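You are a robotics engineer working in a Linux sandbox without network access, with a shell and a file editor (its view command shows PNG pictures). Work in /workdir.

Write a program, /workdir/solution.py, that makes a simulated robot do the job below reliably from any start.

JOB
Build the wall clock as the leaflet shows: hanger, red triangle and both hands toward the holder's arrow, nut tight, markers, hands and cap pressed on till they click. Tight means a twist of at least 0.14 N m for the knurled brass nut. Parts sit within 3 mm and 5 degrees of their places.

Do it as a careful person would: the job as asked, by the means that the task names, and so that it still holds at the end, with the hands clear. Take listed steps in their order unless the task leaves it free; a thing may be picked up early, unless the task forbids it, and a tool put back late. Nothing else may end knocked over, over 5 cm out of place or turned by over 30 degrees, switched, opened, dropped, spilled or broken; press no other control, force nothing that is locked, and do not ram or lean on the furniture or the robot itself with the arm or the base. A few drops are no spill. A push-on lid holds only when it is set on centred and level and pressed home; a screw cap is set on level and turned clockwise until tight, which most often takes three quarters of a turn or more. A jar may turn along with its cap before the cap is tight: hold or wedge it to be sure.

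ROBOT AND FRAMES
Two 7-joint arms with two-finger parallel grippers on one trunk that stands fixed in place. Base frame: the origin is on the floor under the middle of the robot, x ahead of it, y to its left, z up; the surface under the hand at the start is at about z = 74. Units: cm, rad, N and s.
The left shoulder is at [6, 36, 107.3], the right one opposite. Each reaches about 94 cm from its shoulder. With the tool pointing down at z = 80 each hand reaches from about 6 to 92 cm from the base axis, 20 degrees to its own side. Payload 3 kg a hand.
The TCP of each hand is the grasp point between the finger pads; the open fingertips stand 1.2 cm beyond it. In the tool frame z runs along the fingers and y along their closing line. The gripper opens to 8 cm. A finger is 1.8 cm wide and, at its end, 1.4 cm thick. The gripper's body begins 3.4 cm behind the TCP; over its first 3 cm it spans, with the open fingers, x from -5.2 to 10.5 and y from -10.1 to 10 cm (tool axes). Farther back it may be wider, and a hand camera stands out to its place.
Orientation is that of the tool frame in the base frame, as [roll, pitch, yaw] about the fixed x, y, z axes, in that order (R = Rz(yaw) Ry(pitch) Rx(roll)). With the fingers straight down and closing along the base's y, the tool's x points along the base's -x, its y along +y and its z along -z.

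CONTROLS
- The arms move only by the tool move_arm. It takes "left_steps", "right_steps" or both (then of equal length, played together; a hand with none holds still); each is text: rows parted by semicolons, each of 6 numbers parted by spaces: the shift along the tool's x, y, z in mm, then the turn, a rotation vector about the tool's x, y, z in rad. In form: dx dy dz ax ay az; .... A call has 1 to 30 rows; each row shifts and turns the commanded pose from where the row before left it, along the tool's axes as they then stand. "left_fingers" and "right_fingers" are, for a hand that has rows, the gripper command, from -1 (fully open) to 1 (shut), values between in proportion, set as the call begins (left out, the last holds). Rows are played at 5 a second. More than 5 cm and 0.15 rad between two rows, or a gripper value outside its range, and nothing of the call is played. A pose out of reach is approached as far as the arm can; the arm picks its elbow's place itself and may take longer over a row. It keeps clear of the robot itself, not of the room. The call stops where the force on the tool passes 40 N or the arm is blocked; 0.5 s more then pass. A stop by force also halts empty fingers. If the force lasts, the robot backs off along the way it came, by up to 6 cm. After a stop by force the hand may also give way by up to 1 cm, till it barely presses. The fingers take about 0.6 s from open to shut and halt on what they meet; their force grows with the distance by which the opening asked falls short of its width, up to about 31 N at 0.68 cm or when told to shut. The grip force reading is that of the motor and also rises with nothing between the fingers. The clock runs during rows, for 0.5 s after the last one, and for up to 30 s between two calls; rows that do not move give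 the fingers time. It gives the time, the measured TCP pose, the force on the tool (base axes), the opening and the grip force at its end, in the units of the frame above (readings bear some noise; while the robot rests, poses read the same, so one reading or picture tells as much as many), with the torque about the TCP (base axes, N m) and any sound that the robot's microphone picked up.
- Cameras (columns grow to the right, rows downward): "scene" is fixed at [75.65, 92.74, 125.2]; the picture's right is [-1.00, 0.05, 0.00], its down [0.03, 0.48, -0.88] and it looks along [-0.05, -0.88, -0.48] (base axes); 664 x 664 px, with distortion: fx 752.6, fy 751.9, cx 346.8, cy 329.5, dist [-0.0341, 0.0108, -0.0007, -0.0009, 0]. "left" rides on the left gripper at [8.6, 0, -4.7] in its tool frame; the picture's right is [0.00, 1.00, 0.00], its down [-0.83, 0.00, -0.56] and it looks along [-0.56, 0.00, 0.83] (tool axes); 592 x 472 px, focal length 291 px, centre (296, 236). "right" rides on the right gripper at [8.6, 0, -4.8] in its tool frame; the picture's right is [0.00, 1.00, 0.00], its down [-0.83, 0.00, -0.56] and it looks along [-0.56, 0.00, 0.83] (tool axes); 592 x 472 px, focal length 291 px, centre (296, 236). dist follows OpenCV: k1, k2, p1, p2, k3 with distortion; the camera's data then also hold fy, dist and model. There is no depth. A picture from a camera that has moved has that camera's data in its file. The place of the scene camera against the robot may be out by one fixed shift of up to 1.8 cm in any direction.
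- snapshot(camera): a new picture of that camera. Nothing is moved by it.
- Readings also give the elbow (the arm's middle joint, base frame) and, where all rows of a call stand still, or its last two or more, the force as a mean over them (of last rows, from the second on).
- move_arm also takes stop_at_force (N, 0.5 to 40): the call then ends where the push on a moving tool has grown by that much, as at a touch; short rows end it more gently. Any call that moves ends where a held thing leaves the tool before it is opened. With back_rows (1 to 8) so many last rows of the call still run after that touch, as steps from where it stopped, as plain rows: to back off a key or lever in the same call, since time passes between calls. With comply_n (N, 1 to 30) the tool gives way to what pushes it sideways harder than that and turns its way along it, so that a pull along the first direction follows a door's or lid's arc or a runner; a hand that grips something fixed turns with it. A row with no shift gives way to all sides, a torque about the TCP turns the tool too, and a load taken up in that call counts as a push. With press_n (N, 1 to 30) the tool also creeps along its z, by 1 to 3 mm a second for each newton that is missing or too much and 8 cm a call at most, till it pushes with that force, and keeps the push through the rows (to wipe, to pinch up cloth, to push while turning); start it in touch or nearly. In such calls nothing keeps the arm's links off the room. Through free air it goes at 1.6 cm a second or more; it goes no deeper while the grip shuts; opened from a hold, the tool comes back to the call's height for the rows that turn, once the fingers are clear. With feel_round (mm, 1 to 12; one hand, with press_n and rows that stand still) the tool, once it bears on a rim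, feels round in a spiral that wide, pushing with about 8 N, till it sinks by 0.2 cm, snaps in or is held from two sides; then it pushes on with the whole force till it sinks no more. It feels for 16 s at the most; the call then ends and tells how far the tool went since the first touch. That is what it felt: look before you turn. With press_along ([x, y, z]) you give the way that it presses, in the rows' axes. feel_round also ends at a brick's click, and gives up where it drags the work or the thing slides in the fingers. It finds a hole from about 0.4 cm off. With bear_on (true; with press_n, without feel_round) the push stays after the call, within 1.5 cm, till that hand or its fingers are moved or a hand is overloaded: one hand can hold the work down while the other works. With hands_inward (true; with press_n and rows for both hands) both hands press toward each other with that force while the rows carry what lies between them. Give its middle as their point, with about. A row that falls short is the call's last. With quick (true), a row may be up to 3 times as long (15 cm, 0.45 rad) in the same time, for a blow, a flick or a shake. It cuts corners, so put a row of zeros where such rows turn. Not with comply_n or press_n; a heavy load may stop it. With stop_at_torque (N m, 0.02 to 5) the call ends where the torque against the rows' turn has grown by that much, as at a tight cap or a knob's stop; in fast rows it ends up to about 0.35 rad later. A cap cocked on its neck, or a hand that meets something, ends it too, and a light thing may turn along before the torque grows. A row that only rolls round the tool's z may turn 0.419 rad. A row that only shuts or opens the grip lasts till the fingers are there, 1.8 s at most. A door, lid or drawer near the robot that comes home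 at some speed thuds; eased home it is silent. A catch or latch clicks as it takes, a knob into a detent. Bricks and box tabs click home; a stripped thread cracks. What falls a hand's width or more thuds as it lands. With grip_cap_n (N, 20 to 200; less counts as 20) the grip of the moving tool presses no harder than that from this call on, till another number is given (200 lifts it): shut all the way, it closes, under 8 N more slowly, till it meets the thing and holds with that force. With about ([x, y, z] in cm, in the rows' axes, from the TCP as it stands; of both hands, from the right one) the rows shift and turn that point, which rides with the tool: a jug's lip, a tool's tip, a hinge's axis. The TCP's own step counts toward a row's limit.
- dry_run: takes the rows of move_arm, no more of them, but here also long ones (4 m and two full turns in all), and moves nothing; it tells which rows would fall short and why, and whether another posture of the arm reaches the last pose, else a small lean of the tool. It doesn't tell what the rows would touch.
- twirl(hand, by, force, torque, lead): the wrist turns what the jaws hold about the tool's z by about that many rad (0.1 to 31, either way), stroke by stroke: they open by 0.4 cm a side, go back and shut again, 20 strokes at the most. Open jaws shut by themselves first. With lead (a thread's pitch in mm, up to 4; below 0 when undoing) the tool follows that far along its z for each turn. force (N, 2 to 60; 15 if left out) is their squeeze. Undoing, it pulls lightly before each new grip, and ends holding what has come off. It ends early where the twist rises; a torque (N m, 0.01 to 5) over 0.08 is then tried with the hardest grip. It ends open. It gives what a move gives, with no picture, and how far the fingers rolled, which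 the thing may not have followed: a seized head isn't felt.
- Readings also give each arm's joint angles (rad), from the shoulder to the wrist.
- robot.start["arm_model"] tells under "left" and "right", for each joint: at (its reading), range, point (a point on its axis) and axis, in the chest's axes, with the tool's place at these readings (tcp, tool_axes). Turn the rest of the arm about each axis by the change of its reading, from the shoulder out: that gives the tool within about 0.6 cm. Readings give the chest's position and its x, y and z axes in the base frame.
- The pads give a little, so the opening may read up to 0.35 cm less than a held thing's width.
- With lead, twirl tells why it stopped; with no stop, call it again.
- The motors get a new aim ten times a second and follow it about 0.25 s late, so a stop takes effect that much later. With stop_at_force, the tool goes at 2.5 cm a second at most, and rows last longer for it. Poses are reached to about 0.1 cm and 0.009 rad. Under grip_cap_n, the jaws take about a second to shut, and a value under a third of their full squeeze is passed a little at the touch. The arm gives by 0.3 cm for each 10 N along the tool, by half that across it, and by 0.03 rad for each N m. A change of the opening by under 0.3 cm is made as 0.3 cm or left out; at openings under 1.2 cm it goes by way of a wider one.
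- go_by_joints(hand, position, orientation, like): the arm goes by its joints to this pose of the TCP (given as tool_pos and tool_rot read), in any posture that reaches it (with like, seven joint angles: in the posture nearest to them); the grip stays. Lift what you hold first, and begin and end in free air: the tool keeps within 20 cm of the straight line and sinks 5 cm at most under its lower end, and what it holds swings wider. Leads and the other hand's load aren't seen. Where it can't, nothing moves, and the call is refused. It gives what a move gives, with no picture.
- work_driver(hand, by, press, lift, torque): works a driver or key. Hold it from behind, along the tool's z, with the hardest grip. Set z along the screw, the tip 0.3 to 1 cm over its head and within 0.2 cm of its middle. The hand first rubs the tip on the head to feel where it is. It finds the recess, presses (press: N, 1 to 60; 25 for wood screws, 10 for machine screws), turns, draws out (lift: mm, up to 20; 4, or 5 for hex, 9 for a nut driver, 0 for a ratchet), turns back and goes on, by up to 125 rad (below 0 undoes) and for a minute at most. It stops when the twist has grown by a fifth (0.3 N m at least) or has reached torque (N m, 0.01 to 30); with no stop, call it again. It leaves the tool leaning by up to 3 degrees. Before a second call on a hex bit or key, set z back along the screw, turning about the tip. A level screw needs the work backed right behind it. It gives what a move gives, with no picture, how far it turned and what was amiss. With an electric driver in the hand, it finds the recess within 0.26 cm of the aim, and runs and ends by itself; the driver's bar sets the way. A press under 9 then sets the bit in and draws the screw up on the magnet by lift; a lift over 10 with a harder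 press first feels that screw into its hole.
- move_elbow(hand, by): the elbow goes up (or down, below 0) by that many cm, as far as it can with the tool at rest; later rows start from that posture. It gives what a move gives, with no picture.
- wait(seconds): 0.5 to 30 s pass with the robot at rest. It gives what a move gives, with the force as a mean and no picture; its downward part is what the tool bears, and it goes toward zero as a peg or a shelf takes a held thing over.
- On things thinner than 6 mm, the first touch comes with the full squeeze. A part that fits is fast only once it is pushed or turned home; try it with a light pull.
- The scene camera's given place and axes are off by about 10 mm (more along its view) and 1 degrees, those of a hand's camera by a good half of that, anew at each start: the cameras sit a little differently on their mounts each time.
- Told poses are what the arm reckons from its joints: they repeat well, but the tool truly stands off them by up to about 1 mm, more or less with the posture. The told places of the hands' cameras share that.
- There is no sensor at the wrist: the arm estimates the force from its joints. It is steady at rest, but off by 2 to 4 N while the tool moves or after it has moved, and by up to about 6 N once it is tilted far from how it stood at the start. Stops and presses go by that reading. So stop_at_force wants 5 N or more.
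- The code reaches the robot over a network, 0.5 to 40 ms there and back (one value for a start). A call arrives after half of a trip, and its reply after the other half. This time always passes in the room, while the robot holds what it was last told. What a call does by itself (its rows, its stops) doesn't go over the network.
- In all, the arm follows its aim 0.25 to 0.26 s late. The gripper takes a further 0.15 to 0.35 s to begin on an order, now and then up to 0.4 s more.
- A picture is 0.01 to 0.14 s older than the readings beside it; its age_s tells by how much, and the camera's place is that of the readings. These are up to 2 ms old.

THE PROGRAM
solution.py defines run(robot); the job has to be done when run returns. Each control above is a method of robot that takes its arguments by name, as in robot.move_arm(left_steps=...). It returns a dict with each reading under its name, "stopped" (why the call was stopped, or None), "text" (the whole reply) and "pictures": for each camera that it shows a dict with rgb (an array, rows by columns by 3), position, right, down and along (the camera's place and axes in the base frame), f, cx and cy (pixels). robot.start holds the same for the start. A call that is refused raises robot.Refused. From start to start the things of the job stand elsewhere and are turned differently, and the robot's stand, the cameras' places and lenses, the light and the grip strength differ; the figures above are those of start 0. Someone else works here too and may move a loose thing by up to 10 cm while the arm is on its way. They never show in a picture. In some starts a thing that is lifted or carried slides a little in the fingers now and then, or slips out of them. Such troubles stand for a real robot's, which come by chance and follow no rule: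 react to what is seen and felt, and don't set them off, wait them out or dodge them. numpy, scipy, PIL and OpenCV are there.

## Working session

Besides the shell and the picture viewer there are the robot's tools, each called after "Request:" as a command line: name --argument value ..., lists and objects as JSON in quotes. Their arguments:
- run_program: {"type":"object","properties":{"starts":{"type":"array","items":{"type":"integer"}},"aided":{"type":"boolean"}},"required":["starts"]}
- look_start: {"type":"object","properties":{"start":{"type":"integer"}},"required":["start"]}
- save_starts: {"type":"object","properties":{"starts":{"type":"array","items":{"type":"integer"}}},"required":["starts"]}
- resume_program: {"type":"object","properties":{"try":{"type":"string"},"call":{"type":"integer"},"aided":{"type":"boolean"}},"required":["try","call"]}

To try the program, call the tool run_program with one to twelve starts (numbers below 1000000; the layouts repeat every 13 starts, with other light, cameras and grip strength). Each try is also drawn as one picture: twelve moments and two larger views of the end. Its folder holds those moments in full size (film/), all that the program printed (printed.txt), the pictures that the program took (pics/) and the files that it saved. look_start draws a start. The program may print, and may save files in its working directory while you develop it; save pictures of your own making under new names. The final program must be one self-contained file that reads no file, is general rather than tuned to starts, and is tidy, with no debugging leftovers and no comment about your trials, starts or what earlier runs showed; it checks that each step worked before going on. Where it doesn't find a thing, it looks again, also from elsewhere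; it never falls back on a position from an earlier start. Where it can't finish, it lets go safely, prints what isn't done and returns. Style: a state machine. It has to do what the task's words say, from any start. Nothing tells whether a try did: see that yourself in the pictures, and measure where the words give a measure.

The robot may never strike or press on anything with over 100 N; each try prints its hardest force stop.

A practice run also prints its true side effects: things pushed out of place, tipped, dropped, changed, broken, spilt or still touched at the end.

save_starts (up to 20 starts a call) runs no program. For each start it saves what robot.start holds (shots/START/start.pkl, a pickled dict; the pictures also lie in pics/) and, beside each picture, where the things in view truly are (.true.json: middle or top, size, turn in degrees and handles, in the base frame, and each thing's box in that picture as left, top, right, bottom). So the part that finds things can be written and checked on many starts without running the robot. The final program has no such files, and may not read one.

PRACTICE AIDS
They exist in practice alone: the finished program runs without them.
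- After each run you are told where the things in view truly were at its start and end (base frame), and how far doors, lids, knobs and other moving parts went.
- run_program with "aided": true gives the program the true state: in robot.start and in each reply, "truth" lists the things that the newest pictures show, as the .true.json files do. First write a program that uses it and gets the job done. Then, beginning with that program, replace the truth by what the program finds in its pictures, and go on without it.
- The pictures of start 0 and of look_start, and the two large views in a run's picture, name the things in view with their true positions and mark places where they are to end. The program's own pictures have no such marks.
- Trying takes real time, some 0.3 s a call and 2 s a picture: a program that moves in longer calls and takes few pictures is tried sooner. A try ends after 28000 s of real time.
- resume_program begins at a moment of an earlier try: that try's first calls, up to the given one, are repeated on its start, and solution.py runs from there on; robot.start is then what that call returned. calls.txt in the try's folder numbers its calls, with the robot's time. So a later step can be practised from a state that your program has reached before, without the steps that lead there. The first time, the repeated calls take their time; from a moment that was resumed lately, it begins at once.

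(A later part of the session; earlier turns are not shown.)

```bash
cd /workdir && sed -n 1,380p src/p8*
```

```text
# -------------------------------------------------------------------------- the state machine

# Views of the holder for calibration: azimuth from the arm's own, distance, lean, roll, aside.
CALIBRATION_VIEWS = {
    "left": [(-0.3, 22, 0.35, 0.3, 0), (0, 24, 0.8, 0, -0.2), (0, 20, 0.4, 0, 0), (0, 28, 0.1, 0, 0),
             (0.8, 22, 0.3, 0, 0), (1.6, 22, 0.5, 0, 0), (1.6, 25, 0.1, -0.2, 0), (2.4, 24, 0, 0.2, 0),
             (3.14, 22, -0.2, 0, 0), (3.14, 28, 0, 0, 0)],
    "right": [(0.3, 22, 0.45, -0.3, 0), (0, 24, 0.8, 0, -0.2), (0, 20, 0.4, 0, 0), (0, 28, 0.4, 0, 0),
              (-0.8, 22, 0.4, 0.2, 0), (-1.6, 25, 0.1, 0.3, 0), (-2.4, 26, -0.2, 0.2, 0),
              (-3.14, 25, -0.35, 0, 0), (-3.14, 28, -0.2, 0, 0)]}
OVERVIEWS = {"left": [(64, 34), (70, 46), (70, 22)], "right": [(66, -10), (68, -24), (62, 2)]}
RASTER = [np.array([x, y, 0.0]) for y in (4, -18, 26, -40, 48) for x in (62, 82)]
# Offsets toward the hand's camera and across; a slide along its line of sight is hard to see.
PECKS = [(0, 0), (0, 0), (0.13, 0), (-0.13, 0), (0.26, 0), (-0.26, 0), (0, 0.1), (0, -0.1), (0.39, 0), (-0.39, 0)]
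POCKET_PECKS = [(0, 0), (0, 0), *circle(0.09, count=4)[:, :2], *circle(0.17, count=6)[:, :2]]
NUT_STROKE, FREE_THREAD = 4.3, 28.0
NUT_FLATS = 1.99                          # the opening reads less where the pads lie flat on the nut
PATIENCE = 24                             # troubles that one step may have


class State(Enum):
    """Each state is the method of Job with that name; it returns the state that follows."""
    CALIBRATE = "calibrate"
    SURVEY = "survey"
    FIND_PART = "find_part"
    PICK_PART = "pick_part"
    CARRY_PART = "carry_part"
    FIT_PART = "fit_part"
    CHECK_PART = "check_part"
    CHECK_MOVEMENT = "check_movement"
    LAY_DOWN = "lay_down"
    DRAG_PART = "drag_part"
    TIP_PART = "tip_part"
    PRESS_MARKERS = "press_markers"
    LIFT_DIAL = "lift_dial"
    SEAT_DIAL = "seat_dial"
    PUT_BACK_DIAL = "put_back_dial"
    CHECK_DIAL = "check_dial"
    TURN_DIAL = "turn_dial"
    RUN_DOWN_NUT = "run_down_nut"
    TIGHTEN_NUT = "tighten_nut"
    INSPECT = "inspect"
    RECOVER = "recover"
    NEXT_STEP = "next_step"
    DONE = "done"


@dataclass
class Step:
    """A step of the leaflet, the state that takes it up, and what is known while it lasts."""
    name: str
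    state: State
    part: Part = None
    troubles: int = 0
    hints: tuple = ()                     # where its part was last seen, the latest first
    spots: tuple = ()                     # where its part was gone for in vain
    tried: tuple = ()                     # the hand's poses so far, in grasping and in setting on
    askew: np.ndarray = None              # the part's pose where it sits badly on its seat
    misfits: int = 0                      # how often it did so since it last lay on the table
    shoves: int = 0                       # how often it was tipped over
    holes: list = None                    # that the part may go to
    hole: int = None                      # that it is going to
    azimuth: float = 0.0                  # of the hand that sets it on
    clicked: bool = False

    def attempts(self, pose):
        return sum(gap(spot, pose) < 1.2 for spot in self.spots)


def put(part, **known):
    return [Step(part.name, State.FIND_PART, part, **known) for _ in part.holes]


def put_nut(**known):
    return [*put(NUT, **known), Step("running the nut down", State.RUN_DOWN_NUT),
            Step("aligning the dial", State.CHECK_DIAL)]


def leaflet():
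    return [Step("finding the holder", State.CALIBRATE), Step("finding the parts", State.SURVEY),
            *put(MOVEMENT), *put(SPACER), Step("dial", State.LIFT_DIAL),
            *put(WASHER), *put_nut(), Step("tightening the nut", State.TIGHTEN_NUT),
            *put(GOLD), Step("pressing the gold markers", State.PRESS_MARKERS),
            *put(WHITE), Step("pressing the white markers", State.PRESS_MARKERS),
            *put(HOUR), *put(MINUTE), *put(CAP), Step("last inspection", State.INSPECT)]


class Job:
    def __init__(self, robot):
        self.link = Link(robot)
        self.arms = self.left, self.right = Arm(self.link, "left"), Arm(self.link, "right")
        self.left.other, self.right.other = self.right, self.left
        self.bench = Bench()
        self.steps = leaflet()
        self.stale = True                 # the stock has to be looked at anew
        self.grasp = self.shove = None    # the latest that were planned
        self.hold = None                  # of the part in a hand
        self.cradle = self.first_cradle = None        # while the dial is carried, and as it was lifted
        self.unpressed = []               # (marker, hole) of those that have not clicked yet
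        self.nut_turned = 0.0
        self.faults = []                  # what can't be mended

    @property
    def step(self):
        return self.steps[0]

    def run(self, state=State.CALIBRATE):
        troubles = (Trouble, self.link.robot.Refused, ValueError, cv2.error)      # the last two from a useless picture
        while state is not State.DONE:
            try:
                state = getattr(self, state.value)()
            except troubles as trouble:
                print(f"{self.step.name}: {trouble}")
                self.step.troubles += 1
                state = State.RECOVER if self.step.troubles <= PATIENCE + 3 else State.DONE
        for arm in self.arms:
            with suppress(*troubles):
                arm.withdraw()
                arm.park()
        undone = self.faults + [step.name for step in self.steps]
        print("not done: " + ", ".join(undone) if undone else "the clock is built")

    def next_step(self):
        self.steps.pop(0)
        return self.step.state if self.steps else State.DONE

    def again(self):
        return self.step.state if self.step.troubles <= PATIENCE else State.DONE

    def recover(self):
        """Gets the hands safe after trouble, and decides where to go on."""
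        step, hold = self.step, self.hold
        self.stale = True
        if self.cradle is not None:
            return State.SEAT_DIAL if step.troubles % 3 and step.troubles <= PATIENCE else State.PUT_BACK_DIAL
        if hold is not None and hold.firm:
            if self.holds_fast():
                return self.let_go(True)
            hold.arm.rise(1.5)
            return State.CARRY_PART if step.troubles % 3 and step.troubles <= PATIENCE else State.LAY_DOWN
        if hold is not None:
            step.hints, self.hold = (hold.pose, *step.hints[:1]), None
            if step.holes and step.troubles <= PATIENCE and gap(hold.pose, self.bench.seat(step.part, step.hole)) < 1.5:
                hold.arm.rise(4)
                return State.CHECK_MOVEMENT if step.part is MOVEMENT else State.CHECK_PART
        for arm in self.arms:
            with suppress(Trouble):
                arm.withdraw()
        return self.again()

    # ------------------------------------------------------------------------------- looking

    def overviews(self, arm):
        """Views from high above the table, each from another place."""
        for x, y in OVERVIEWS[arm.side]:
            arm.alone().travel(arm.viewpoint((x, y, 0), 44, 0), opening=8)
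            yield arm.look()

    def search(self, arm, finder, top):
        """Looks for a thing with a top of that height till finder(view, near, radius) sees it."""
        sightings = (finder(view, view.middle(top), 30) for view in self.overviews(arm))
        return next((pose for pose in sightings if pose is not None), None)

    def views_of(self, arm, place, distance, slant=None):
        """A view of a place from above, and one at a slant, along an azimuth or against it."""
        room, outward = self.bench.room(), arm.outward(place)
        turn = 0.9 * arm.sign + (0 if slant is None else wrap(slant - outward - 0.9 * arm.sign, np.pi))
        for azimuth, lean in ((outward, 0.6), (outward + turn, 0.0)):
            pose = arm.viewpoint(place, distance, azimuth, lean)
            pose = pose if arm.reaches(pose) else arm.viewpoint(place, distance, azimuth + np.pi * arm.sign, lean)
            arm.alone().travel(moved(pose, up=max(0, room.headroom(hand_balls(pose, 8), 2))), opening=8, leeway=7)
            yield arm.look()

    def calibrate(self):
        """Finds the holder with each arm, and from it how the arm's camera sits."""
        for arm in self.arms:
            holder = self.search(arm, find_holder, HOLDER_TOP)
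            if holder is None:
                raise Trouble("the holder is not in sight")
            mount, holder[2], views = np.r_[0, 0, holder[2] - HOLDER_TOP, 0, 0, 0], HOLDER_TOP, []
            for k, (azimuth, distance, *slant) in enumerate(CALIBRATION_VIEWS[arm.side]):
                arm.travel(arm.viewpoint(holder, distance, arm.outward(holder) + azimuth, *slant),
                           opening=(8, 5.5, 3, 1.5)[k % 4], rest=4)
                views.append(arm.look())
            mount, holder, support = calibrate(views, holder, mount + arm.mount)
            if support < 0.7:
                raise Trouble(f"the {arm.side} camera could not be calibrated")
            if arm is self.left:
                self.bench.holder = level((*holder[:2], HOLDER_TOP), holder[5])
            arm.mount, arm.shift = mount, arm.shift + (self.bench.holder - holder)[:3]
        return State.NEXT_STEP

    def survey(self):
        for tray in (BOARD, BLOCK):
            if tray not in self.bench.trays:
                self.survey_trays(tray)
        return State.NEXT_STEP

    def survey_dial(self):
        dial, bench = self.search(self.left, find_dial, DIAL_STAND), self.bench
        if dial is None:
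            raise Trouble("the dial is not in sight on its stand")
        bench.stand = dial if bench.dial is None else moved(bench.stand, (dial - bench.dial)[:3])
        bench.dial = dial

    def survey_movement(self):
        """Finds the movement from above and looks at it closely; anew, if it is gone by then."""
        self.survey_dial()
        self.bench.stock[MOVEMENT] = stock = []
        for _ in range(2):
            place = None if stock else self.search(self.left, find_movement, 0)
            pose = None if place is None else self.examine(self.left, MOVEMENT, place)
            stock += [] if pose is None else [pose]

    def survey_trays(self, wanted):
        for view in self.overviews(self.right):
            if wanted in [tray for tray in (BOARD, BLOCK) if self.bench.take_stock(view, tray)]:
                return
        raise Trouble(f"the {wanted.name} is not in sight")

    def sightings(self, part, spots, looks):
        """The poses of what looks like a loose part round some spots."""
        for spot in (np.r_[spot[:2], 0] for spot in spots):
            arm = min(self.arms, key=lambda arm: gap(arm.shoulder, spot))
            for view in islice(self.views_of(arm, spot - 3 * heading(arm.outward(spot)), 26), looks):
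                poses = (self.examine(arm, part, place) for place in self.bench.suspects(view, part, spot)[:3])
                yield from (pose for pose in poses if pose is not None)

    def search_stray(self, part):
        """Looks where a part was last seen, then all over.  What could not be had before comes last."""
        step, doubtful = self.step, []
        trays = [pose for tray, pose in self.bench.trays.items() if tray is part.tray]
        for spots, looks, trust in ((step.hints[:1], 2, 0), (step.hints[1:], 1, 5), (trays + RASTER, 1, np.inf)):
            for pose in self.sightings(part, spots, looks):
                if step.attempts(pose) < 2:
                    return pose
                doubtful.append(pose)
            if doubtful and min(map(step.attempts, doubtful)) < trust:
                return min(doubtful, key=step.attempts)
        step.troubles += 5
        raise Trouble(f"the {part.name} is nowhere in sight")

    def examine(self, arm, part, place):
        """The pose of a loose part near a place, if a close look shows one."""
        across = bearing(thing_axes(place)[:, 0]) + np.pi / 2 if part.pointer else None
        views = list(self.views_of(arm, place, 14 + 1.5 * part.extent, across))
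        room, best, merit = self.bench.room(), None, 0.0
        for pose, score in self.bench.strays(views, part, place, 1.5, fine=True)[:4]:
            pose = face_hanger(views, pose) if part is MOVEMENT else pose
            if pose is not None and score > 0.25:
                pose, support = measure(views, part, pose)
                score, hover = scan(views, part, [pose], 0)[1], room.hover(part, pose)
                worth = support + score + 0.5 * points_so(views, part, pose) - np.clip(2 * abs(hover) - 0.5, 0, 0.6)
                slim = np.sin(tilt_of(pose)) * (part is WASHER)       # edge on, it fits any straight edge
                if support > 0.6 + 0.2 * slim and score > 0.3 and worth > merit:
                    best, merit = moved(pose, up=-hover * (abs(hover) < 0.35)), worth + 0.08
        return best

    # ---------------------------------------------------------------- the parts that are pinched

    def seats(self):
        return {hole: self.bench.seat(self.step.part, hole) for hole in self.step.holes}

    def find_part(self):
        step, part, bench = self.step, self.step.part, self.bench
        pose, step.askew = step.askew, None
        step.holes = [hole for hole in part.holes if hole not in bench.filled]
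        if pose is None and (self.stale or part not in bench.stock):
            if part is MOVEMENT:
                self.survey_movement()
            else:
                self.survey_trays(part.tray)
            self.stale = False
        stuck = False
        if pose is None and len(bench.stock[part]) >= len(step.holes):
            pose, step.holes = bench.stock[part][0], step.holes[:1]
        elif pose is None:
            pose = self.search_stray(part)
            stuck = step.attempts(pose) % 4 == 3
            if part is NUT and step.hints and thing_axes(pose)[:, 2] @ thing_axes(step.hints[0])[:, 2] < 0:
                pose = turned_over(part, pose)        # it looks alike both ways up
        step.hole, step.clicked = step.holes[0], False
        step.hints, step.spots = (pose, *step.hints[:1]), (*step.spots, pose)
        arms, room = self.arms if part is MOVEMENT else self.arms[::-1], bench.room(without=pose)
        self.shove = None if stuck or step.shoves > 2 else choose_shove(room, arms, part, pose)
        if self.shove is not None:
            return State.TIP_PART
        self.grasp = None if stuck else choose_grasp(room, arms, part, pose, self.seats(), step.tried)
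        if self.grasp is None:
            return State.DRAG_PART
        step.tried += (self.grasp.hand,)
        return State.PICK_PART

    def drag_part(self):
        """Draws a part into the open under a fingertip."""
        step, pose = self.step, self.step.hints[0]
        arm, hand, shift = choose_drag(self.bench.room(without=pose), self.arms, step.part, pose)
        arm.travel(moved(hand, up=1.5), opening=0, grip_cap_n=SOFT_GRIP)
        arm.graze(hand[2], 0.5)
        arm.nudge(0.12)
        return self.stroke(arm, shift)

    def tip_part(self):
        """Tips a clock hand that stands on edge onto its underside."""
        arm, hand, shift = self.shove
        self.step.shoves += 1
        arm.travel(moved(hand, up=1.5), opening=0, grip_cap_n=SOFT_GRIP)
        arm.approach(hand)
        return self.stroke(arm, shift)

    def stroke(self, arm, shift):
        """Ends a drag or a shove, after which the part has to be found anew."""
        step, pose = self.step, self.step.hints[0]
        self.link.follow({arm: [moved(arm.pose, shift)]}, step=0.25, stop_at_force=15)
        arm.rise(4)
        arm.open(2)
        step.hints, step.troubles, self.stale = (moved(pose, shift), pose), step.troubles + 1, True
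        return self.again()

    def pick_part(self):
        step, part, grasp, arm = self.step, self.step.part, self.grasp, self.grasp.hold.arm
        arm.alone().travel(moved(grasp.hand, grasp.way, up=3), opening=grasp.opening)
        views, spread = [arm.look()], (0.2, 0.2, 0.03, 0, 0, 0.1 * bool(part.blade))
        pose, support = fit(views, part.shape, grasp.pose, spread)
        if support < 0.7:
            pose, score = scan(views, part, [grasp.pose], 1.0)
            if score < 0.2 or gap(pose, grasp.pose) > 0.7:
                raise Trouble(f"the {part.name} is no longer where it was")
        arm.go(moved(grasp.hand, grasp.way + (pose - grasp.pose)[:3]), step=1.5, rest=2)
        views.append(arm.look())
        pose, support = fit(views, part.shape, pose, spread)
        if support < 0.5:
            raise Trouble(f"the {part.name} is no longer where it was")
        hand = moved(grasp.hand, (pose - grasp.pose)[:3])
        arm.approach(moved(hand, up=0.4 * grasp.grazing))
        if grasp.grazing and arm.graze(hand[2], 0.4 * part.flat) and not part.flat:
            arm.nudge(-0.1)
        self.hold = Hold(arm, part, grasp.hold.width, arm.pose, pose)
        self.hold.shut()
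        self.bench.stock[part] = [other for other in self.bench.stock[part] if other is not grasp.pose]
        self.hold.check()
        if self.holds_fast():
            return self.let_go(True)
        arm.go(moved(arm.pose, grasp.way), step=1)
        self.hold.check()
        step.spots = tuple(spot for spot in step.spots if gap(spot, pose) > 1.2)
        return State.CARRY_PART if step.misfits < 2 else State.LAY_DOWN

    def aim(self, height, aside=(0, 0)):
        """The hand's pose that holds the part at a height above its seat."""
        seat = self.bench.seat(self.step.part, self.step.hole)
        if self.step.part.body:                   # it may have caught by its corners
            seat[5] += (0, -0.015, 0.015)[self.step.troubles % 3]
        hand = self.hold.hand_for(moved(seat, up=height), self.step.azimuth)
        return moved(hand, rotation(0, 0, hand[3]) @ (*aside, 0))

    def take_aim(self, height, aside=(0, 0)):
        """Measures the held part and its seat in one picture, and lines them up."""
        hold, lean = self.hold, self.hold.lean
        view = hold.arm.look()
        hold.look(view)
        self.bench.sight(view)
        if abs(hold.lean - lean) > 0.2:
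            raise Trouble(f"the {hold.part.name} has turned in the fingers")
        hold.arm.go(self.aim(height, aside), step=0.8, rest=2)

    def above_seat(self):
        self.hold.check()
        return self.hold.pose[2] - self.bench.seat(self.step.part, self.step.hole)[2]

    def carry_part(self):
        step, hold, room = self.step, self.hold, self.bench.room()
        ways = sorted(islice(placements(room, hold, self.seats()), 24), key=lambda way: repeats(way[1], step.tried))
        for hole, hand in ways[:6]:
            if hold.arm.could_go(moved(hand, up=4), hand):
                step.hole, step.azimuth, step.tried = hole, hand[3], (*step.tried, hand)
                hold.arm.go(*low_route(room, hold, self.aim(step.part.entry + 2)), step=2.5, rest=2)
                for height in (0.5, 0.25):
                    self.take_aim(step.part.entry + height)
                return State.FIT_PART
```

```bash
cd /workdir && sed -n 380,700p src/p8*
```

```text
                return State.FIT_PART
        return State.LAY_DOWN

    def fit_part(self):
        """Lowers the part.  Where it catches, one with a bore feels round; another is tried beside the spot."""
        step, part, hold, arm = self.step, self.step.part, self.hold, self.hold.arm
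        idle, self.link.sounds = arm.load, ""
        goal, enough = part.sink
        bored = not (part.pin or part.body)
        for k, aside in enumerate(PECKS[:4] if bored else POCKET_PECKS if part.body else PECKS):
            if k and bored:
                arm.feel(0.25, 8)
            elif k:
                hold.sag(np.clip(self.above_seat() - part.entry, 0, 0.5))
                arm.rise(0.4)
                self.take_aim(self.above_seat() - 0.1, aside)
            if self.above_seat() >= enough:
                arm.sink(self.above_seat() - goal)
            if self.above_seat() < max(enough, goal + 0.2):
                break
        else:
            raise Trouble(f"the {part.name} does not go on")
        if part.clicks and not arm.press(idle, 26, self.steer) and not self.steer():
            arm.ease(idle)
            raise Trouble(f"the {part.name} has turned in the fingers")
        arm.ease(idle)
        return self.let_go(self.link.clicked() or self.holds_fast())

    def holds_fast(self):
        """Tries a part on its seat with a light pull, as a click may go unheard.  Home, it takes the dial along."""
        hold, arm, bench = self.hold, self.hold.arm, self.bench
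        if not hold.part.clicks or np.linalg.norm((hold.pose - bench.seat(hold.part))[:3]) > 0.6:
            return False
        hand, dial = arm.pose[2], bench.dial_height(arm.look())
        arm.tug(0.3)
        hand, dial = arm.pose[2] - hand, bench.dial_height(arm.look()) - dial
        arm.sink(hand + 0.1)
        return dial > hand / 2

    def let_go(self, fast):
        hold = self.hold
        hold.release()
        self.hold, self.step.clicked = None, fast or self.link.clicked()
        hold.arm.rise(hold.part.entry + 2.5)
        return State.CHECK_MOVEMENT if hold.part is MOVEMENT else State.CHECK_PART

    def steer(self):
        """Keeps a held clock hand on the arrow, and returns whether it is.  Once it has clicked, it is too late."""
        hold, astray = self.hold, 0.0
        for tries_left in (2, 1, 0) if hold.part.pointer else ():
            hold.look(hold.arm.look())
            astray = wrap(hold.pose[5] - self.bench.seat(hold.part)[5])
            if not (tries_left and 0.015 < abs(astray) < 0.1):
                break
            hold.arm.nudge(0, -astray)
        return abs(astray) < 0.035

    def check_part(self):
        step, part, bench, arm = self.step, self.step.part, self.bench, self.grasp.hold.arm
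        view, least = arm.look(), 0.55 if part.pin else 0.45      # a printed ring looks much like a marker
        bench.sight(view)
        pose = find_on_seat([view], part, bench.seat(part, step.hole), least)
        if pose is None:
            views = list(self.views_of(arm, bench.seat(part, step.hole), 17))
            bench.sight(views[0])
            pose = find_on_seat(views, part, bench.seat(part, step.hole), least, anyhow=True)
        seat = bench.seat(part, step.hole)
        if pose is None:
            step.hints = (seat, *step.hints[:1])
            raise Trouble(f"the {part.name} is not on its seat")
        if not step.clicked and (part.clicks or pose[2] - seat[2] > part.resting + 0.45 or tilt_of(pose) > 0.2):
            step.askew, step.misfits = pose, step.misfits + 1
            raise Trouble(f"the {part.name} is not down on its seat")
        if part.blade and abs(wrap(pose[5] - bench.holder[5])) > np.radians(5):
            self.faults.append(f"the {part.name} toward the arrow: it has clicked on askew")
        if bench.dial_on:
            bench.fitted.append((part, step.hole))
        if part.pin and not step.clicked:
            self.unpressed.append((part, step.hole))
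        return State.NEXT_STEP

    def check_movement(self):
        seat = self.bench.seat(MOVEMENT)
        views = list(self.views_of(self.grasp.hold.arm, seat, 21))
        pose, support = fit(views, IN_POCKET, seat, (0.3, 0.3, 0.3, 0.05, 0.05, 0.1), ROUGH)
        if support < 0.5 or gap(pose, seat) > 0.3 or pose[2] > seat[2] + 0.3 or tilt_of(pose) > 0.06:
            self.step.hints = (seat, *self.step.hints[:1])
            raise Trouble("the movement is not down in its pocket")
        self.bench.movement = level((*pose[:2], POCKET_FLOOR), pose[5])
        return State.NEXT_STEP

    def lay_down(self):
        """Lays the held part on the table, to take it anew."""
        hold, room = self.hold, self.bench.room()
        hand = resting_place(room, hold, self.step.troubles)
        hold.arm.go(*low_route(room, hold, moved(hand, up=1.5)), step=2.5, rest=2)
        hold.arm.sink(1.55)
        self.step.hints = (hold.pose, *self.step.hints[:1])
        hold.release()
        self.hold = None
        hold.arm.rise(4)
        self.step.troubles, self.step.misfits = self.step.troubles + 1, 0
        return self.again()

    def press_markers(self):
        """Presses the markers home with a fingertip, each till it clicks."""
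        arm, bench = self.left.alone(), self.bench
        arm.travel(arm.viewpoint(bench.dial, 20, arm.outward(bench.dial), 0.35), opening=0, grip_cap_n=FULL_GRIP)
        if not bench.sight(arm.look()):
            raise Trouble("the dial is not on its seat")
        while self.unpressed:
            part, hole = self.unpressed[0]
            seat = bench.seat(part, hole)
            touch = hand_pose(seat[:3] + (part.height + tip_depth(0)) * UP, arm.outward(seat))
            arm.travel(moved(touch, up=1.2), above=9.3)
            idle, self.link.sounds = arm.load, ""
            arm.sink(1.9, 8)
            if abs(arm.pose[2] - touch[2]) > 0.45:
                bench.fitted.remove(self.unpressed.pop(0))
                self.step.troubles += 1
                self.steps.insert(0, Step(part.name, State.FIND_PART, part, hints=(seat,)))
                raise Trouble("it is not down in its hole")
            clicked = arm.press(idle, 28)
            arm.rise(1.5)
            if not clicked and self.step.troubles % 3 < 2:    # silent under three such pushes, it was home before
                raise Trouble("a marker did not click")
            self.step.troubles += not clicked
            self.unpressed.pop(0)
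        return State.NEXT_STEP

    # ------------------------------------------------------------------------------ the dial

    def reach_under_rim(self, arm, cradle, slack, up=0.0):
        """Lowers a hand beside the dial; its fingertips would tip the dial if they came down on it."""
        dial = self.bench.dial
        arm.travel(moved(cradle.pose(arm, slack, up), up=5), above=9.5, opening=cradle.OPENINGS[arm.side])
        seen = sight_dial(arm, dial)
        if gap(seen, dial) > 1.2:
            raise Trouble("the dial is no longer where it was")
        hand = cradle.pose(arm, slack + max(0, arm.sign * (seen - dial)[:3] @ heading(cradle.line)), up)
        arm.go(moved(hand, up=5))
        arm.approach(hand, 0.5)

    def lift_dial(self):
        left, right, bench = self.left, self.right, self.bench
        if bench.dial_on:
            return State.CHECK_DIAL
        self.survey_dial()
        left.go(left.viewpoint(moved(bench.dial, (-3, 0, 0)), 24, np.pi / 2))
        bench.dial = sight_dial(left, bench.dial)
        push, cradle = dial_grasp(self.arms, bench.dial, bench.dial_turn())
        self.reach_under_rim(right.alone(), cradle, max(0, 2.2 - np.linalg.norm(push)), -0.3)
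        if push.any():
            toward = push / np.linalg.norm(push)
            start = left.wound(hand_pose(bench.dial[:3] - 11.5 * toward, bearing(toward)))
            left.travel(moved(start, up=4), above=9.5, opening=4)
            left.approach(start, 0.5)
            left.go(moved(start, push + 1.33 * toward), step=0.25)
            left.go(moved(start, push), step=1)
            bench.dial = moved(bench.dial, push)
        self.reach_under_rim(left, cradle, 2, -0.3)
        dial = cradle.look(bench.dial)
        cradle.middle, bench.dial = dial[:3], level(dial, dial[5])
        self.cradle, self.first_cradle = cradle, copy(cradle)
        cradle.move(cradle.poses(up=-0.3), step=0.4)
        return State.SEAT_DIAL

    def shift_dial(self, shift, line, lean=Cradle.LEAN, **options):
        bench, cradle = self.bench, self.cradle
        bench.dial = level(bench.dial[:3] + shift, bench.dial[5] + line - cradle.line)
        cradle.sweep(cradle.middle + shift, line, lean, **options)

    def raise_dial(self):
        cradle = self.cradle
        self.shift_dial((DIAL_STAND + 3 - cradle.middle[2]) * UP, cradle.line, cradle.lean, step=0.5)

    def seated_line(self):
        """The cradle's line at the holder that turns the triangle as near to the arrow as may be."""
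        return np.clip(self.cradle.line + self.bench.dial_turn(), *SEATED_LINES)

    def seat_dial(self):
        """Threads the dial onto the shaft, looking at it before each of the shaft's steps."""
        bench, cradle = self.bench, self.cradle
        self.raise_dial()
        if cradle.look(bench.dial)[2] < bench.dial[2] - 1:
            raise Trouble("the dial did not come up")
        self.shift_dial(np.r_[(bench.movement - bench.dial)[:2], 0], self.seated_line())
        for underside in (SHAFT_TIP + 0.8, SHAFT_TIP + 0.3, SHAFT_SLEEVE + 0.3, SHAFT_BRASS + 0.3, SHAFT_BRASS - 0.8):
            bench.dial = seen = cradle.look(bench.dial)
            cradle.seesaw += 0.6 * DIAL_RADIUS * thing_axes(seen)[:, 2] @ heading(cradle.line)
            shift = bench.movement[:3] + underside * UP - on(seen, -DIAL_THICK * UP)
            self.shift_dial(shift, self.seated_line(), step=0.3, stop_at_force=14)
        if cradle.look(bench.dial)[2] > bench.dial[2] + 0.4:
            raise Trouble("the dial has caught on the shaft")
        bench.dial[2], bench.dial_on, self.cradle = DIAL_SEAT, True, None
        cradle.set_down(DIAL_SEAT)
        cradle.leave()
        return State.CHECK_DIAL

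    def put_back_dial(self):
        cradle, first = self.cradle, self.first_cradle
        self.raise_dial()
        self.shift_dial(np.r_[(first.middle - cradle.middle)[:2], 0], first.line, first.lean)
        self.bench.dial[2], self.cradle = DIAL_STAND, None
        cradle.set_down(DIAL_STAND)
        cradle.leave()
        return self.again()

    def check_dial(self):
        arm, bench = self.left.alone(), self.bench
        arm.travel(arm.viewpoint(bench.dial, 20, arm.pose[3], 0.2))
        dial, support = fit([arm.look()], dial_shape(), bench.dial, (0.5, 0.5, 0.5, 0.05, 0.05, 0.2), (12,) + ROUGH)
        if support < 0.45 or dial[2] > DIAL_SEAT + 0.3 or gap(dial, bench.movement) > 0.4:
            raise Trouble("the dial is not down on the shaft")
        bench.dial = level((*dial[:2], DIAL_SEAT), dial[5])
        return State.NEXT_STEP if abs(bench.dial_turn()) < 0.025 else State.TURN_DIAL

    def turn_dial(self):
        """Turns the dial on the shaft, stroke by stroke, till its triangle points at the arrow."""
        bench, cradle = self.bench, Cradle(self.arms, self.bench.dial, SEATED_LINES.mean(), touch=Cradle.RAMP)
        for arm in self.arms:
            self.reach_under_rim(arm, cradle, 1.5)
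        for _ in range(22):
            bench.dial[5] = cradle.look(bench.dial)[5]
            turn = np.clip(bench.dial_turn(), -np.ptp(SEATED_LINES), np.ptp(SEATED_LINES))
            if abs(turn) < 0.014:
                cradle.leave()
                return State.CHECK_DIAL
            cradle.line = SEATED_LINES.mean() - turn / 2
            cradle.move(cradle.poses(1.2, 0.1), step=1)
            cradle.settle((0.1, 0), (0.1, 0.5))
            cradle.line += turn
            bench.dial[5] += turn
            cradle.settle((0.1, 0.5))
            cradle.set_down(DIAL_SEAT)
        raise Trouble("the dial does not turn")

    # -------------------------------------------------------------------------------- the nut

    def reach_for_nut(self):
        """Brings the left hand over the nut; returns its pose round it, wound fully back."""
        arm, bench = self.left.alone(), self.bench
        azimuth = arm.outward(bench.dial) + 4.8
        arm.travel(hand_pose(bench.dial[:3] + 6.5 * UP, azimuth), opening=3.2)
        if not bench.sight(arm.look()):
            raise Trouble("the dial is not on its seat")
        return hand_pose(bench.dial[:3] + (0.4 + tip_depth(0)) * UP, azimuth)

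    def take_nut(self, hand, force):
        arm = self.left
        arm.twist(arm.pose[3] - hand[3], 0.41)
        arm.approach(hand, 0.6)
        arm.grip(force)
        if not 1.7 < arm.opening < 2.4:
            raise Trouble("the nut is not between the fingers")

    def run_down_nut(self):
        """Spins the nut down the thread till about a turn is left."""
        arm, hand = self.left, self.reach_for_nut()
        while self.nut_turned < FREE_THREAD:
            self.take_nut(hand, SOFT_GRIP)
            arm.twist(NUT_STROKE, 0.3)
            arm.open(3.2)
            self.nut_turned += NUT_STROKE
        arm.rise(5)
        return State.NEXT_STEP

    def tighten_nut(self):
        """Turns the nut on till it has twice resisted hard enough to pry the jaws apart."""
        arm, hand, pried = self.left, self.reach_for_nut(), 0
        for _ in range(8):
            if pried < 2:
                self.take_nut(hand, WRENCH_GRIP)
                pried += self.wrench(arm)
                arm.open(3.2)
        arm.rise(5)
        if not pried and self.step.troubles < PATIENCE:
            self.bench.fitted.remove((NUT, None))
            self.step.troubles, self.nut_turned = self.step.troubles + 6, 0.0
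            self.steps[:0] = put_nut(askew=turned_over(NUT, self.bench.seat(NUT)))
            raise Trouble("it spins without taking the thread, so it is turned over")
        if pried < 2 or not self.bench.sight(arm.look()):
            raise Trouble("the nut does not come tight")
        if abs(wrap(self.bench.dial[5] - self.bench.holder[5] + POCKET_PLAY)) > 0.047:
            self.take_nut(hand - [0, 0, 0, 2.5, 0, 0], FULL_GRIP)
            arm.twist(-2.5, 0.2)
            self.steps.insert(0, Step("aligning the dial", State.CHECK_DIAL))
            self.steps[1].troubles += 3
            raise Trouble("it has turned along with the nut")
        return State.NEXT_STEP

    def wrench(self, arm):
        """One stroke.  To pry the jaws off the nut's flats takes more than 0.14 N m, even with a weak grip."""
        least = arm.opening
        for _ in range(int(NUT_STROKE / 0.14)):
            arm.twist(0.14, 0.14)
            least = min(least, arm.opening)
            if least < NUT_FLATS and arm.opening > least + 0.05:
                return True
        return False

    def inspect(self):
        """Looks over the finished clock."""
        bench = self.bench
        views = list(self.views_of(self.arms[self.step.troubles % 2], bench.dial, 22))
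        if not bench.sight(views[0]) or abs(wrap(bench.dial[5] - bench.holder[5])) > np.radians(5):
            raise Trouble("the dial does not point at the arrow")
        for part, hole in bench.fitted:
            if (part.pin or part is CAP) and find_on_seat(views, part, bench.seat(part, hole)) is None:
                raise Trouble(f"a {part.name} is not in its place")
        minute, support = fit(views, MINUTE.shape, bench.seat(MINUTE), (0.05, 0.05, 0.15, 0.02, 0.02, 0.1))
        if support < 0.35 or abs(wrap(minute[5] - bench.holder[5])) > np.radians(5):
            raise Trouble("the minute hand does not point at the arrow")
        return State.NEXT_STEP


def run(robot):
    Job(robot).run()
```

```bash
cd /workdir && cat src/p3* && cat tmp/h.py && cat tmp/ed.py && cat tmp/pp.py
```

```text
# ------------------------------------------------------------------------------------ the kit

WARM, DARK = (0.7, 0.0, -0.7), (-0.58, -0.58, -0.58)      # how wood and rubber differ from the rest

HOLDER_SIZE, HOLDER_TOP = (23.54, 21.05), 0.87
HOLDER_FACE = rectangle(*HOLDER_SIZE)
HOLDER = Shape(WARM).polygon(HOLDER_FACE, 0, BRIM, count=25)
POCKET = np.array([-1.25, 0.0, 0.03])                     # in the holder's frame; x is the arrow
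POCKET_WIDTH, POCKET_FLOOR, POCKET_WALL = 7.8, HOLDER_TOP + POCKET[2], 1.7
POCKET_PLAY = 0.033                                       # how far the movement can turn in it, either way
POSTS, POST_TOP = [POCKET + (x, y, 0) for x, y in rectangle(11.04, 11.04)], 3.25
CLAMPS, SCREWS = (2.35, 25.4), [POCKET + (0, y, 0) for y in (-11.7, 11.7)]
ARROW = np.array([[9.5, 0.5, 0], [9.5, -0.5, 0], [10.2, 0, 0]])

SHAFT_BRASS, SHAFT_SLEEVE, SHAFT_TIP = 4.2, 5.25, 6.7     # their tops, above the movement's foot
MOVEMENT_FACE, MOVEMENT_TOP = rectangle(5.57, 5.57), 1.92


def with_case(shape):
    return shape.polygon(MOVEMENT_FACE, MOVEMENT_TOP, BRIM, 16).polygon(MOVEMENT_FACE, 0.17, FOOT, 16)


def with_hanger(shape):
    corners = [(3.2, -0.9), (5.2, -0.9), (5.2, 0.9), (3.2, 0.9)]
    for start, end in zip(corners, corners[1:]):
        shape.line(start, end, 0.22, count=8)
    return shape.ring(0.39, 0.22, centre=(4.31, 0), count=12)


def with_shaft(shape):
    shape.wall(0.26, 4.4, 5.2).wall(0.16, 5.5, 6.4).ring(0.11, SHAFT_TIP - 0.03, (30, 90), count=16)
    return shape.ring(0.26, SHAFT_SLEEVE, BRIM, count=12, crease=True)


CASE, HANGER = with_case(Shape()), with_hanger(Shape())
IN_POCKET = Shape().polygon(MOVEMENT_FACE, MOVEMENT_TOP, BRIM, 16).wall(0.395, 2.3, 4.1).wall(0.26, 4.4, 5.2)

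DIAL_RADIUS, DIAL_THICK, STAND_RADIUS = 9.5, 1.0, 4.2
DIAL_STAND, DIAL_SEAT = 7.0, 4.3                          # its face, on the stand and in place
TRIANGLE = [(4.27, -1.22), (6.36, 0.0), (4.27, 1.22)]
HOLES = circle(7.8, count=12)                             # counter-clockwise from the triangle
GOLD_HOLES, WHITE_HOLES = (0, 3, 9, 6), (1, 2, 11, 4, 10, 8, 5, 7)        # the far ones first
PIN, PIN_RADIUS = 0.75, 0.24


def dial_shape(filled=(), bare=False):
    """The dial, with its face's middle as origin and markers standing in some holes."""
    shape = Shape().ring(DIAL_RADIUS, 0, BRIM, count=120).ring(DIAL_RADIUS, -DIAL_THICK, FOOT, count=120)
    for k, hole in enumerate(HOLES[:, :2]):
        gold = k in GOLD_HOLES
        if k in filled:
            shape.ring(0.75 if gold else 0.45, 1.08, (45, 90), hole, 12, crease=True)
            shape.ring(0.95 if gold else 0.65, 0.88, TOP, hole, 12)
        else:
            shape.ring(1.17 if gold else 0.62, 0, TOP, hole, 16).ring(0.285, 0, TOP, hole, 10)
    return (shape.ring(0.43, 0, count=16) if bare else shape).polygon(TRIANGLE, 0, count=6)


@dataclass(eq=False)
class Tray:
    name: str
    size: tuple
    top: float
    bars: tuple = ()               # the middles of the tops of the bars that carry its flat parts


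BAR = (0.8, 3.9)
BOARD = Tray("parts board", (25, 11), 0.8, bars=((-9, 2.75, 0.8), (-3, 2.75, 0.8)))
BLOCK = Tray("marker block", (25, 8.4), 1.4)
ON_SIDE, FLIPPED = np.pi / 2, np.pi - 1e-3


@dataclass(eq=False)
class Part:
    """A part that is pinched, with the middle of its underside as origin."""
    name: str
    colour: str
    radius: float                  # where it is pinched
    height: float
    shape: Shape
    seat: float                    # where it ends
    bite: float                    # how far below its top the fingertips reach
    sink: tuple                    # heights over its seat: to which it is lowered, and at which it is on
    tray: Tray = None
    slots: list = ()               # where it waits, in the tray's frame
    rests: tuple = (0.0,)          # the tilts at which it may lie after a fall
    holes: tuple = (None,)         # of the dial, which take it; None is the middle
    pin: float = 0.0
    body: float = 0.0              # half the width of a case under the pinched part
    blade: float = 0.0             # how far a blade or hanger stands out along its x
    pointer: Shape = None          # a clock hand without its hub
    clicks: bool = False
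    resting: float = 0.0           # how high over its seat it stays when it is only set on

    @property
    def entry(self):
        """The height over its seat at which it meets what takes it."""
        if self.body:
            return POCKET_WALL - POCKET_FLOOR
        return self.pin or POCKET_FLOOR + SHAFT_TIP - self.seat

    @property
    def flat(self):
        return self.height < 0.5

    @property
    def extent(self):
        return max(self.radius, self.blade)

    @property
    def hull(self):
        """Points on it, of which one is the lowest however it lies."""
        return np.vstack([self.shape.points, circle(self.radius), -self.pin * UP])

    @property
    def skin(self):
        """Points that show its colour from all sides."""
        if self.body:
            return circle(0.75 * self.body, MOVEMENT_TOP, 8)
        spine = [(share * self.blade, 0, 0.12) for share in (0.35, 0.5, 0.65, 0.8) if self.blade]
        return np.vstack([circle(0.68 * self.radius, 0.6 * self.height, 8), *spine])


def marker(name, colour, radius, columns, holes, propped):
    shape = Shape(lid=radius).stud([(radius, 0), (radius, 0.8), (radius - 0.2, 1.0)], creases=True) \
        .wall(PIN_RADIUS, -0.55, -0.05, 4).ring(0.12, -0.72, (-90, -30), count=8)
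    return Part(name, colour, radius, 1.0, shape, seat=4.36, bite=0.68, sink=(0.1, 0.4), tray=BLOCK,
                slots=[(-10.5 + 4.2 * k, y, 0) for k in columns for y in (-2.2, 2.2)],
                rests=(0.0, *propped, ON_SIDE, FLIPPED), holes=holes, pin=PIN)


def clock_hand(name, colour, bore, widths, length, slot, seat, on_at):
    flank = list(zip((1.0, length - 0.78), widths))
    corners = [(x, -y) for x, y in flank] + [(length, 0)] + flank[::-1]
    shape, pointer = Shape().tube(0.7, 0.8, bore), Shape()
    for edges, (start, end, count) in product((shape, pointer), zip(corners, corners[1:], (14, 4, 4, 14))):
        edges.line(start, end, 0.15, BRIM, count).line(start, end, 0.08, FOOT, count)
    return Part(name, colour, 0.7, 0.8, shape, seat, bite=0.6, sink=(0.0, on_at), tray=BOARD, slots=[slot],
                rests=(0.0, ON_SIDE, FLIPPED), blade=length, pointer=pointer, clicks=True)


MOVEMENT = Part("movement", "dark", 0.395, SHAFT_BRASS, with_shaft(with_hanger(with_case(Shape()))),
                seat=POCKET_FLOOR, bite=1.4, sink=(-0.15, 0.35), rests=(0.0, 0.2, 0.45), body=2.8, blade=5.3)
SPACER = Part("red spacer", "red", 1.4, 0.4, Shape().tube(1.4, 0.4, 0.45),
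              seat=2.9, bite=0.9, sink=(0.6, 1.25), tray=BOARD, slots=BOARD.bars[:1],
              rests=(0.0, 0.35, 0.7, 1.1, ON_SIDE))
WASHER = Part("washer", "steel", 1.05, 0.16, Shape().disc(1.05, 0.16).disc(0.455, 0.16),
              seat=4.3, bite=0.5, sink=(0.42, 0.55), tray=BOARD, slots=BOARD.bars[1:],
              rests=(0.0, 0.3, 0.6))
NUT = Part("nut", "brass", 1.1, 0.8, Shape().tube(1.11, 0.8, 0.435),
           seat=4.46, bite=0.6, sink=(0.3, 0.56), tray=BOARD, slots=[(3, 2.75, 0)], rests=(0.0, ON_SIDE), resting=0.4)
GOLD = marker("gold marker", "brass", 0.95, (0, 1), GOLD_HOLES, propped=[0.72])
WHITE = marker("white marker", "white", 0.65, (2, 3, 4, 5), WHITE_HOLES, propped=[0.96, 2.36])
HOUR = clock_hand("hour hand", "orange", 0.273, (0.455, 0.38), 4.38, (-10, -2.75, 0), 5.4, 0.45)
MINUTE = clock_hand("minute hand", "white", 0.171, (0.35, 0.27), 6.38, (1, -2.75, 0), 6.25, 0.9)
CAP = Part("cap", "black", 0.65, 1.1, Shape().stud([(0.65, 0), (0.65, 0.8), (0.5, 0.99), (0.2, 1.09)]),
           seat=7.1, bite=0.85, sink=(0.0, 0.3), tray=BOARD, slots=[(9, 2.75, 0)],
           rests=(0.0, ON_SIDE, 2.25, 2.7, FLIPPED), clicks=True)
SMALL_PARTS = (SPACER, WASHER, NUT, GOLD, WHITE, HOUR, MINUTE, CAP)


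import glob,pickle,sys,time,types
import numpy as np, cv2
np.set_printoptions(precision=3,suppress=True,linewidth=170)
NF=globals().get('NF',9)
SRC=''.join(open(f).read() for f in sorted(glob.glob('/workdir/src/p*.py'))[:NF])
exec(compile(SRC,'clock','exec'))
def old(f,white=None,mount=np.zeros(6)):
    d=pickle.load(open(f,'rb')); h=d['cam']; L=d['last']
    if white is None: white=table_colour(d['pic']['rgb'])
    v=View(d['pic'],None,L[h+'_opening'],white,mount); v.truth={t['name']:t for t in d.get('truth',[])}; v.white=white; v.d=d
    return v
def draw(v,items,crop=None,S=2,mask=False,gain=1.):
    im=np.clip(v.rgb*130*gain,0,255)
    if mask: im=im*(0.6+.4*v.free[...,None])+[0,60,0]*(1-v.free[...,None])
    im=cv2.resize(im.astype(np.uint8),None,fx=S,fy=S,interpolation=cv2.INTER_CUBIC)
    for sh,p in items:
        _,px,_=visible_outline(v,sh,p)
        for q in px: cv2.circle(im,tuple(np.round(((q+.5)*S-.5)*4).astype(int)),4,(0,255,0),-1,cv2.LINE_AA,2)
    if crop is not None:
        c=(v.project(crop[0][:3])*S).astype(int); r=int(crop[1]*S); im=cv2.copyMakeBorder(im,2000,2000,2000,2000,0)[2000+c[1]-r:2000+c[1]+r,2000+c[0]-r:2000+c[0]+r]
    return im
def save(ims,cols,f='/workdir/tmp/a.png'):
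    H=max(i.shape[0] for i in ims);W=max(i.shape[1] for i in ims); rows=(len(ims)+cols-1)//cols
    M=np.zeros((rows*H,cols*W,3),np.uint8)
    for k,i in enumerate(ims): M[k//cols*H:k//cols*H+i.shape[0],k%cols*W:k%cols*W+i.shape[1]]=i
    cv2.imwrite(f,M[...,::-1])
def rdir(run):
    a=str(run).split('.'); return sorted(glob.glob('/workdir/runs/%03d_%s'%(int(a[0]),'start'+a[1] if a[1:] else '*')))[0]
def ld(run,n):
    d=pickle.load(open(rdir(run)+'/v%03d.pkl'%n,'rb'))
    v=View.__new__(View); v.__dict__.update(d); v.rgb=cv2.imdecode(d['rgb'],1)[...,::-1].astype(np.float32)/v.white; v.offset=(v.told_eye-v.hand[:3])@hand_axes(*v.hand[3:]); v.free=v._beside_fingers(); return v
def fits(run):
    out=[]
    for ns,who,sd,p in pickle.load(open(rdir(run)+'/fits.pkl','rb')):
        s=Shape(); s.__dict__.update(sd); out.append((ns,who,s,p))
    return out
def deg(p): return np.r_[p[:3],np.degrees(p[3:])]
def pfit(views,make,par,pose,spread,pspread,reach=(3,2,1.5,1.5),frozen=False):
    """fit shape parameters as well"""
    par=np.array(par,float); pose=np.array(pose,float); sp=np.r_[spread,pspread]; lo=sp>0; x0=np.r_[pose,par]; x=x0.copy()
    for r in reach:
        S=[]; sh=make(*x[6:])
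        for v in views:
            axes=thing_axes(x[:6]); eye=(v.eye-x[:3])@axes
            pts,tan=sh.outline(eye); px,n=v.across(on(x[:6],pts),tan@axes.T); ok=v.sees(px)
            e,f=v.edges(px,n,r,sh.tint); S.append((v,eye,ok&f,e,n,len(pts)))
        def res(c):
            x[lo]=x0[lo]+c*sp[lo]; sh=make(*x[6:]); o=[]
            for v,eye,ok,e,n,L in S:
                pts,_=sh.outline(eye)
                o.append(((v.project(on(x[:6],pts))-e)*n).sum(1)[ok] if len(pts)==L else np.zeros(ok.sum()))
            return np.r_[softened(np.concatenate(o),0.7),c]
        R=least_squares(res,(x-x0)[lo]/sp[lo]); m=res(R.x)
    return x[:6],x[6:],np.sqrt((m**2).mean()),len(m)
def state(run,call=None,view=None):
    """the pickled job at a call (or the last one before a view was taken)"""
    import io,re
    if view is not None:
        for l in open(rdir(run)+'/log.txt'):
            m=re.match(r'STATE.* call (\d+)',l)
            if m: call=int(m[1])
            if 'LOOK v%03d'%view in l: break
    class U(pickle.Unpickler):
        def persistent_load(s,i):
            if i[0]=='part': return [p for p in globals().values() if isinstance(p,(Part,Tray)) and p.name==i[1]][0]
            return State[i[1]] if i[0]=='state' else globals()[i[1]]
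    return U(open(rdir(run)+'/state%04d.pkl'%call,'rb')).load()[2]

def pic(run,n,like,opening=8.0):
    """a view from a picture of any run, with the calibration of a dev view of the same start"""
    import json
    f=glob.glob(rdir(run)+'/pics/%03d_*.png'%n)[0]; d=json.load(open(f[:-3]+'json'))
    d={k:np.array(v) if isinstance(v,list) else v for k,v in d.items()}; d['rgb']=cv2.imread(f)[...,::-1]
    u,_,vt=np.linalg.svd(np.array([d['right'],d['down'],d['along']]).T)
    A=u@vt@(hand_axes(*like.hand[3:]).T@like.told_axes).T
    hand=np.r_[d['position']-74*UP-A@like.offset,attitude(A)]
    mount=np.r_[(like.eye-like.told_eye)@like.told_axes,Rotation.from_matrix(like.told_axes.T@like.axes).as_rotvec()]
    v=View(d,-74*UP,hand,opening,like.white,mount); v.n=n; return v
def sub(f,a,b,n=1):
    import glob
    f=glob.glob('/workdir/src/'+f+'*.py')[0]
    s=open(f).read(); assert a in s,(f,a); open(f,'w').write(s.replace(a,b) if n==0 else s.replace(a,b,n))
def between(f,a,b,new):
    import glob
    f=glob.glob('/workdir/src/'+f+'*.py')[0]
    s=open(f).read(); i=s.index(a); j=s.index(b,i+1) if b else len(s); open(f,'w').write(s[:i]+new+s[j:])
import sys,cv2,glob,numpy as np
d=sys.argv[1]; cols=int(sys.argv[2]); x0,y0,x1,y1=map(int,sys.argv[3].split(',')); S=float(sys.argv[4])
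ims=[]
for n in sys.argv[5:]:
    f=glob.glob(f'runs/{d}/pics/{int(n):03d}_*.png')[0]
    im=cv2.resize(cv2.imread(f)[y0:y1,x0:x1],None,fx=S,fy=S,interpolation=cv2.INTER_CUBIC)
    cv2.putText(im,n,(4,16),0,.6,(0,255,255),2); ims.append(im)
H,W=ims[0].shape[:2]; rows=(len(ims)+cols-1)//cols
M=np.zeros((rows*H,cols*W,3),np.uint8)
for k,i in enumerate(ims): M[k//cols*H:k//cols*H+H,k%cols*W:k%cols*W+W]=i
cv2.imwrite('tmp/a.png',M)
```

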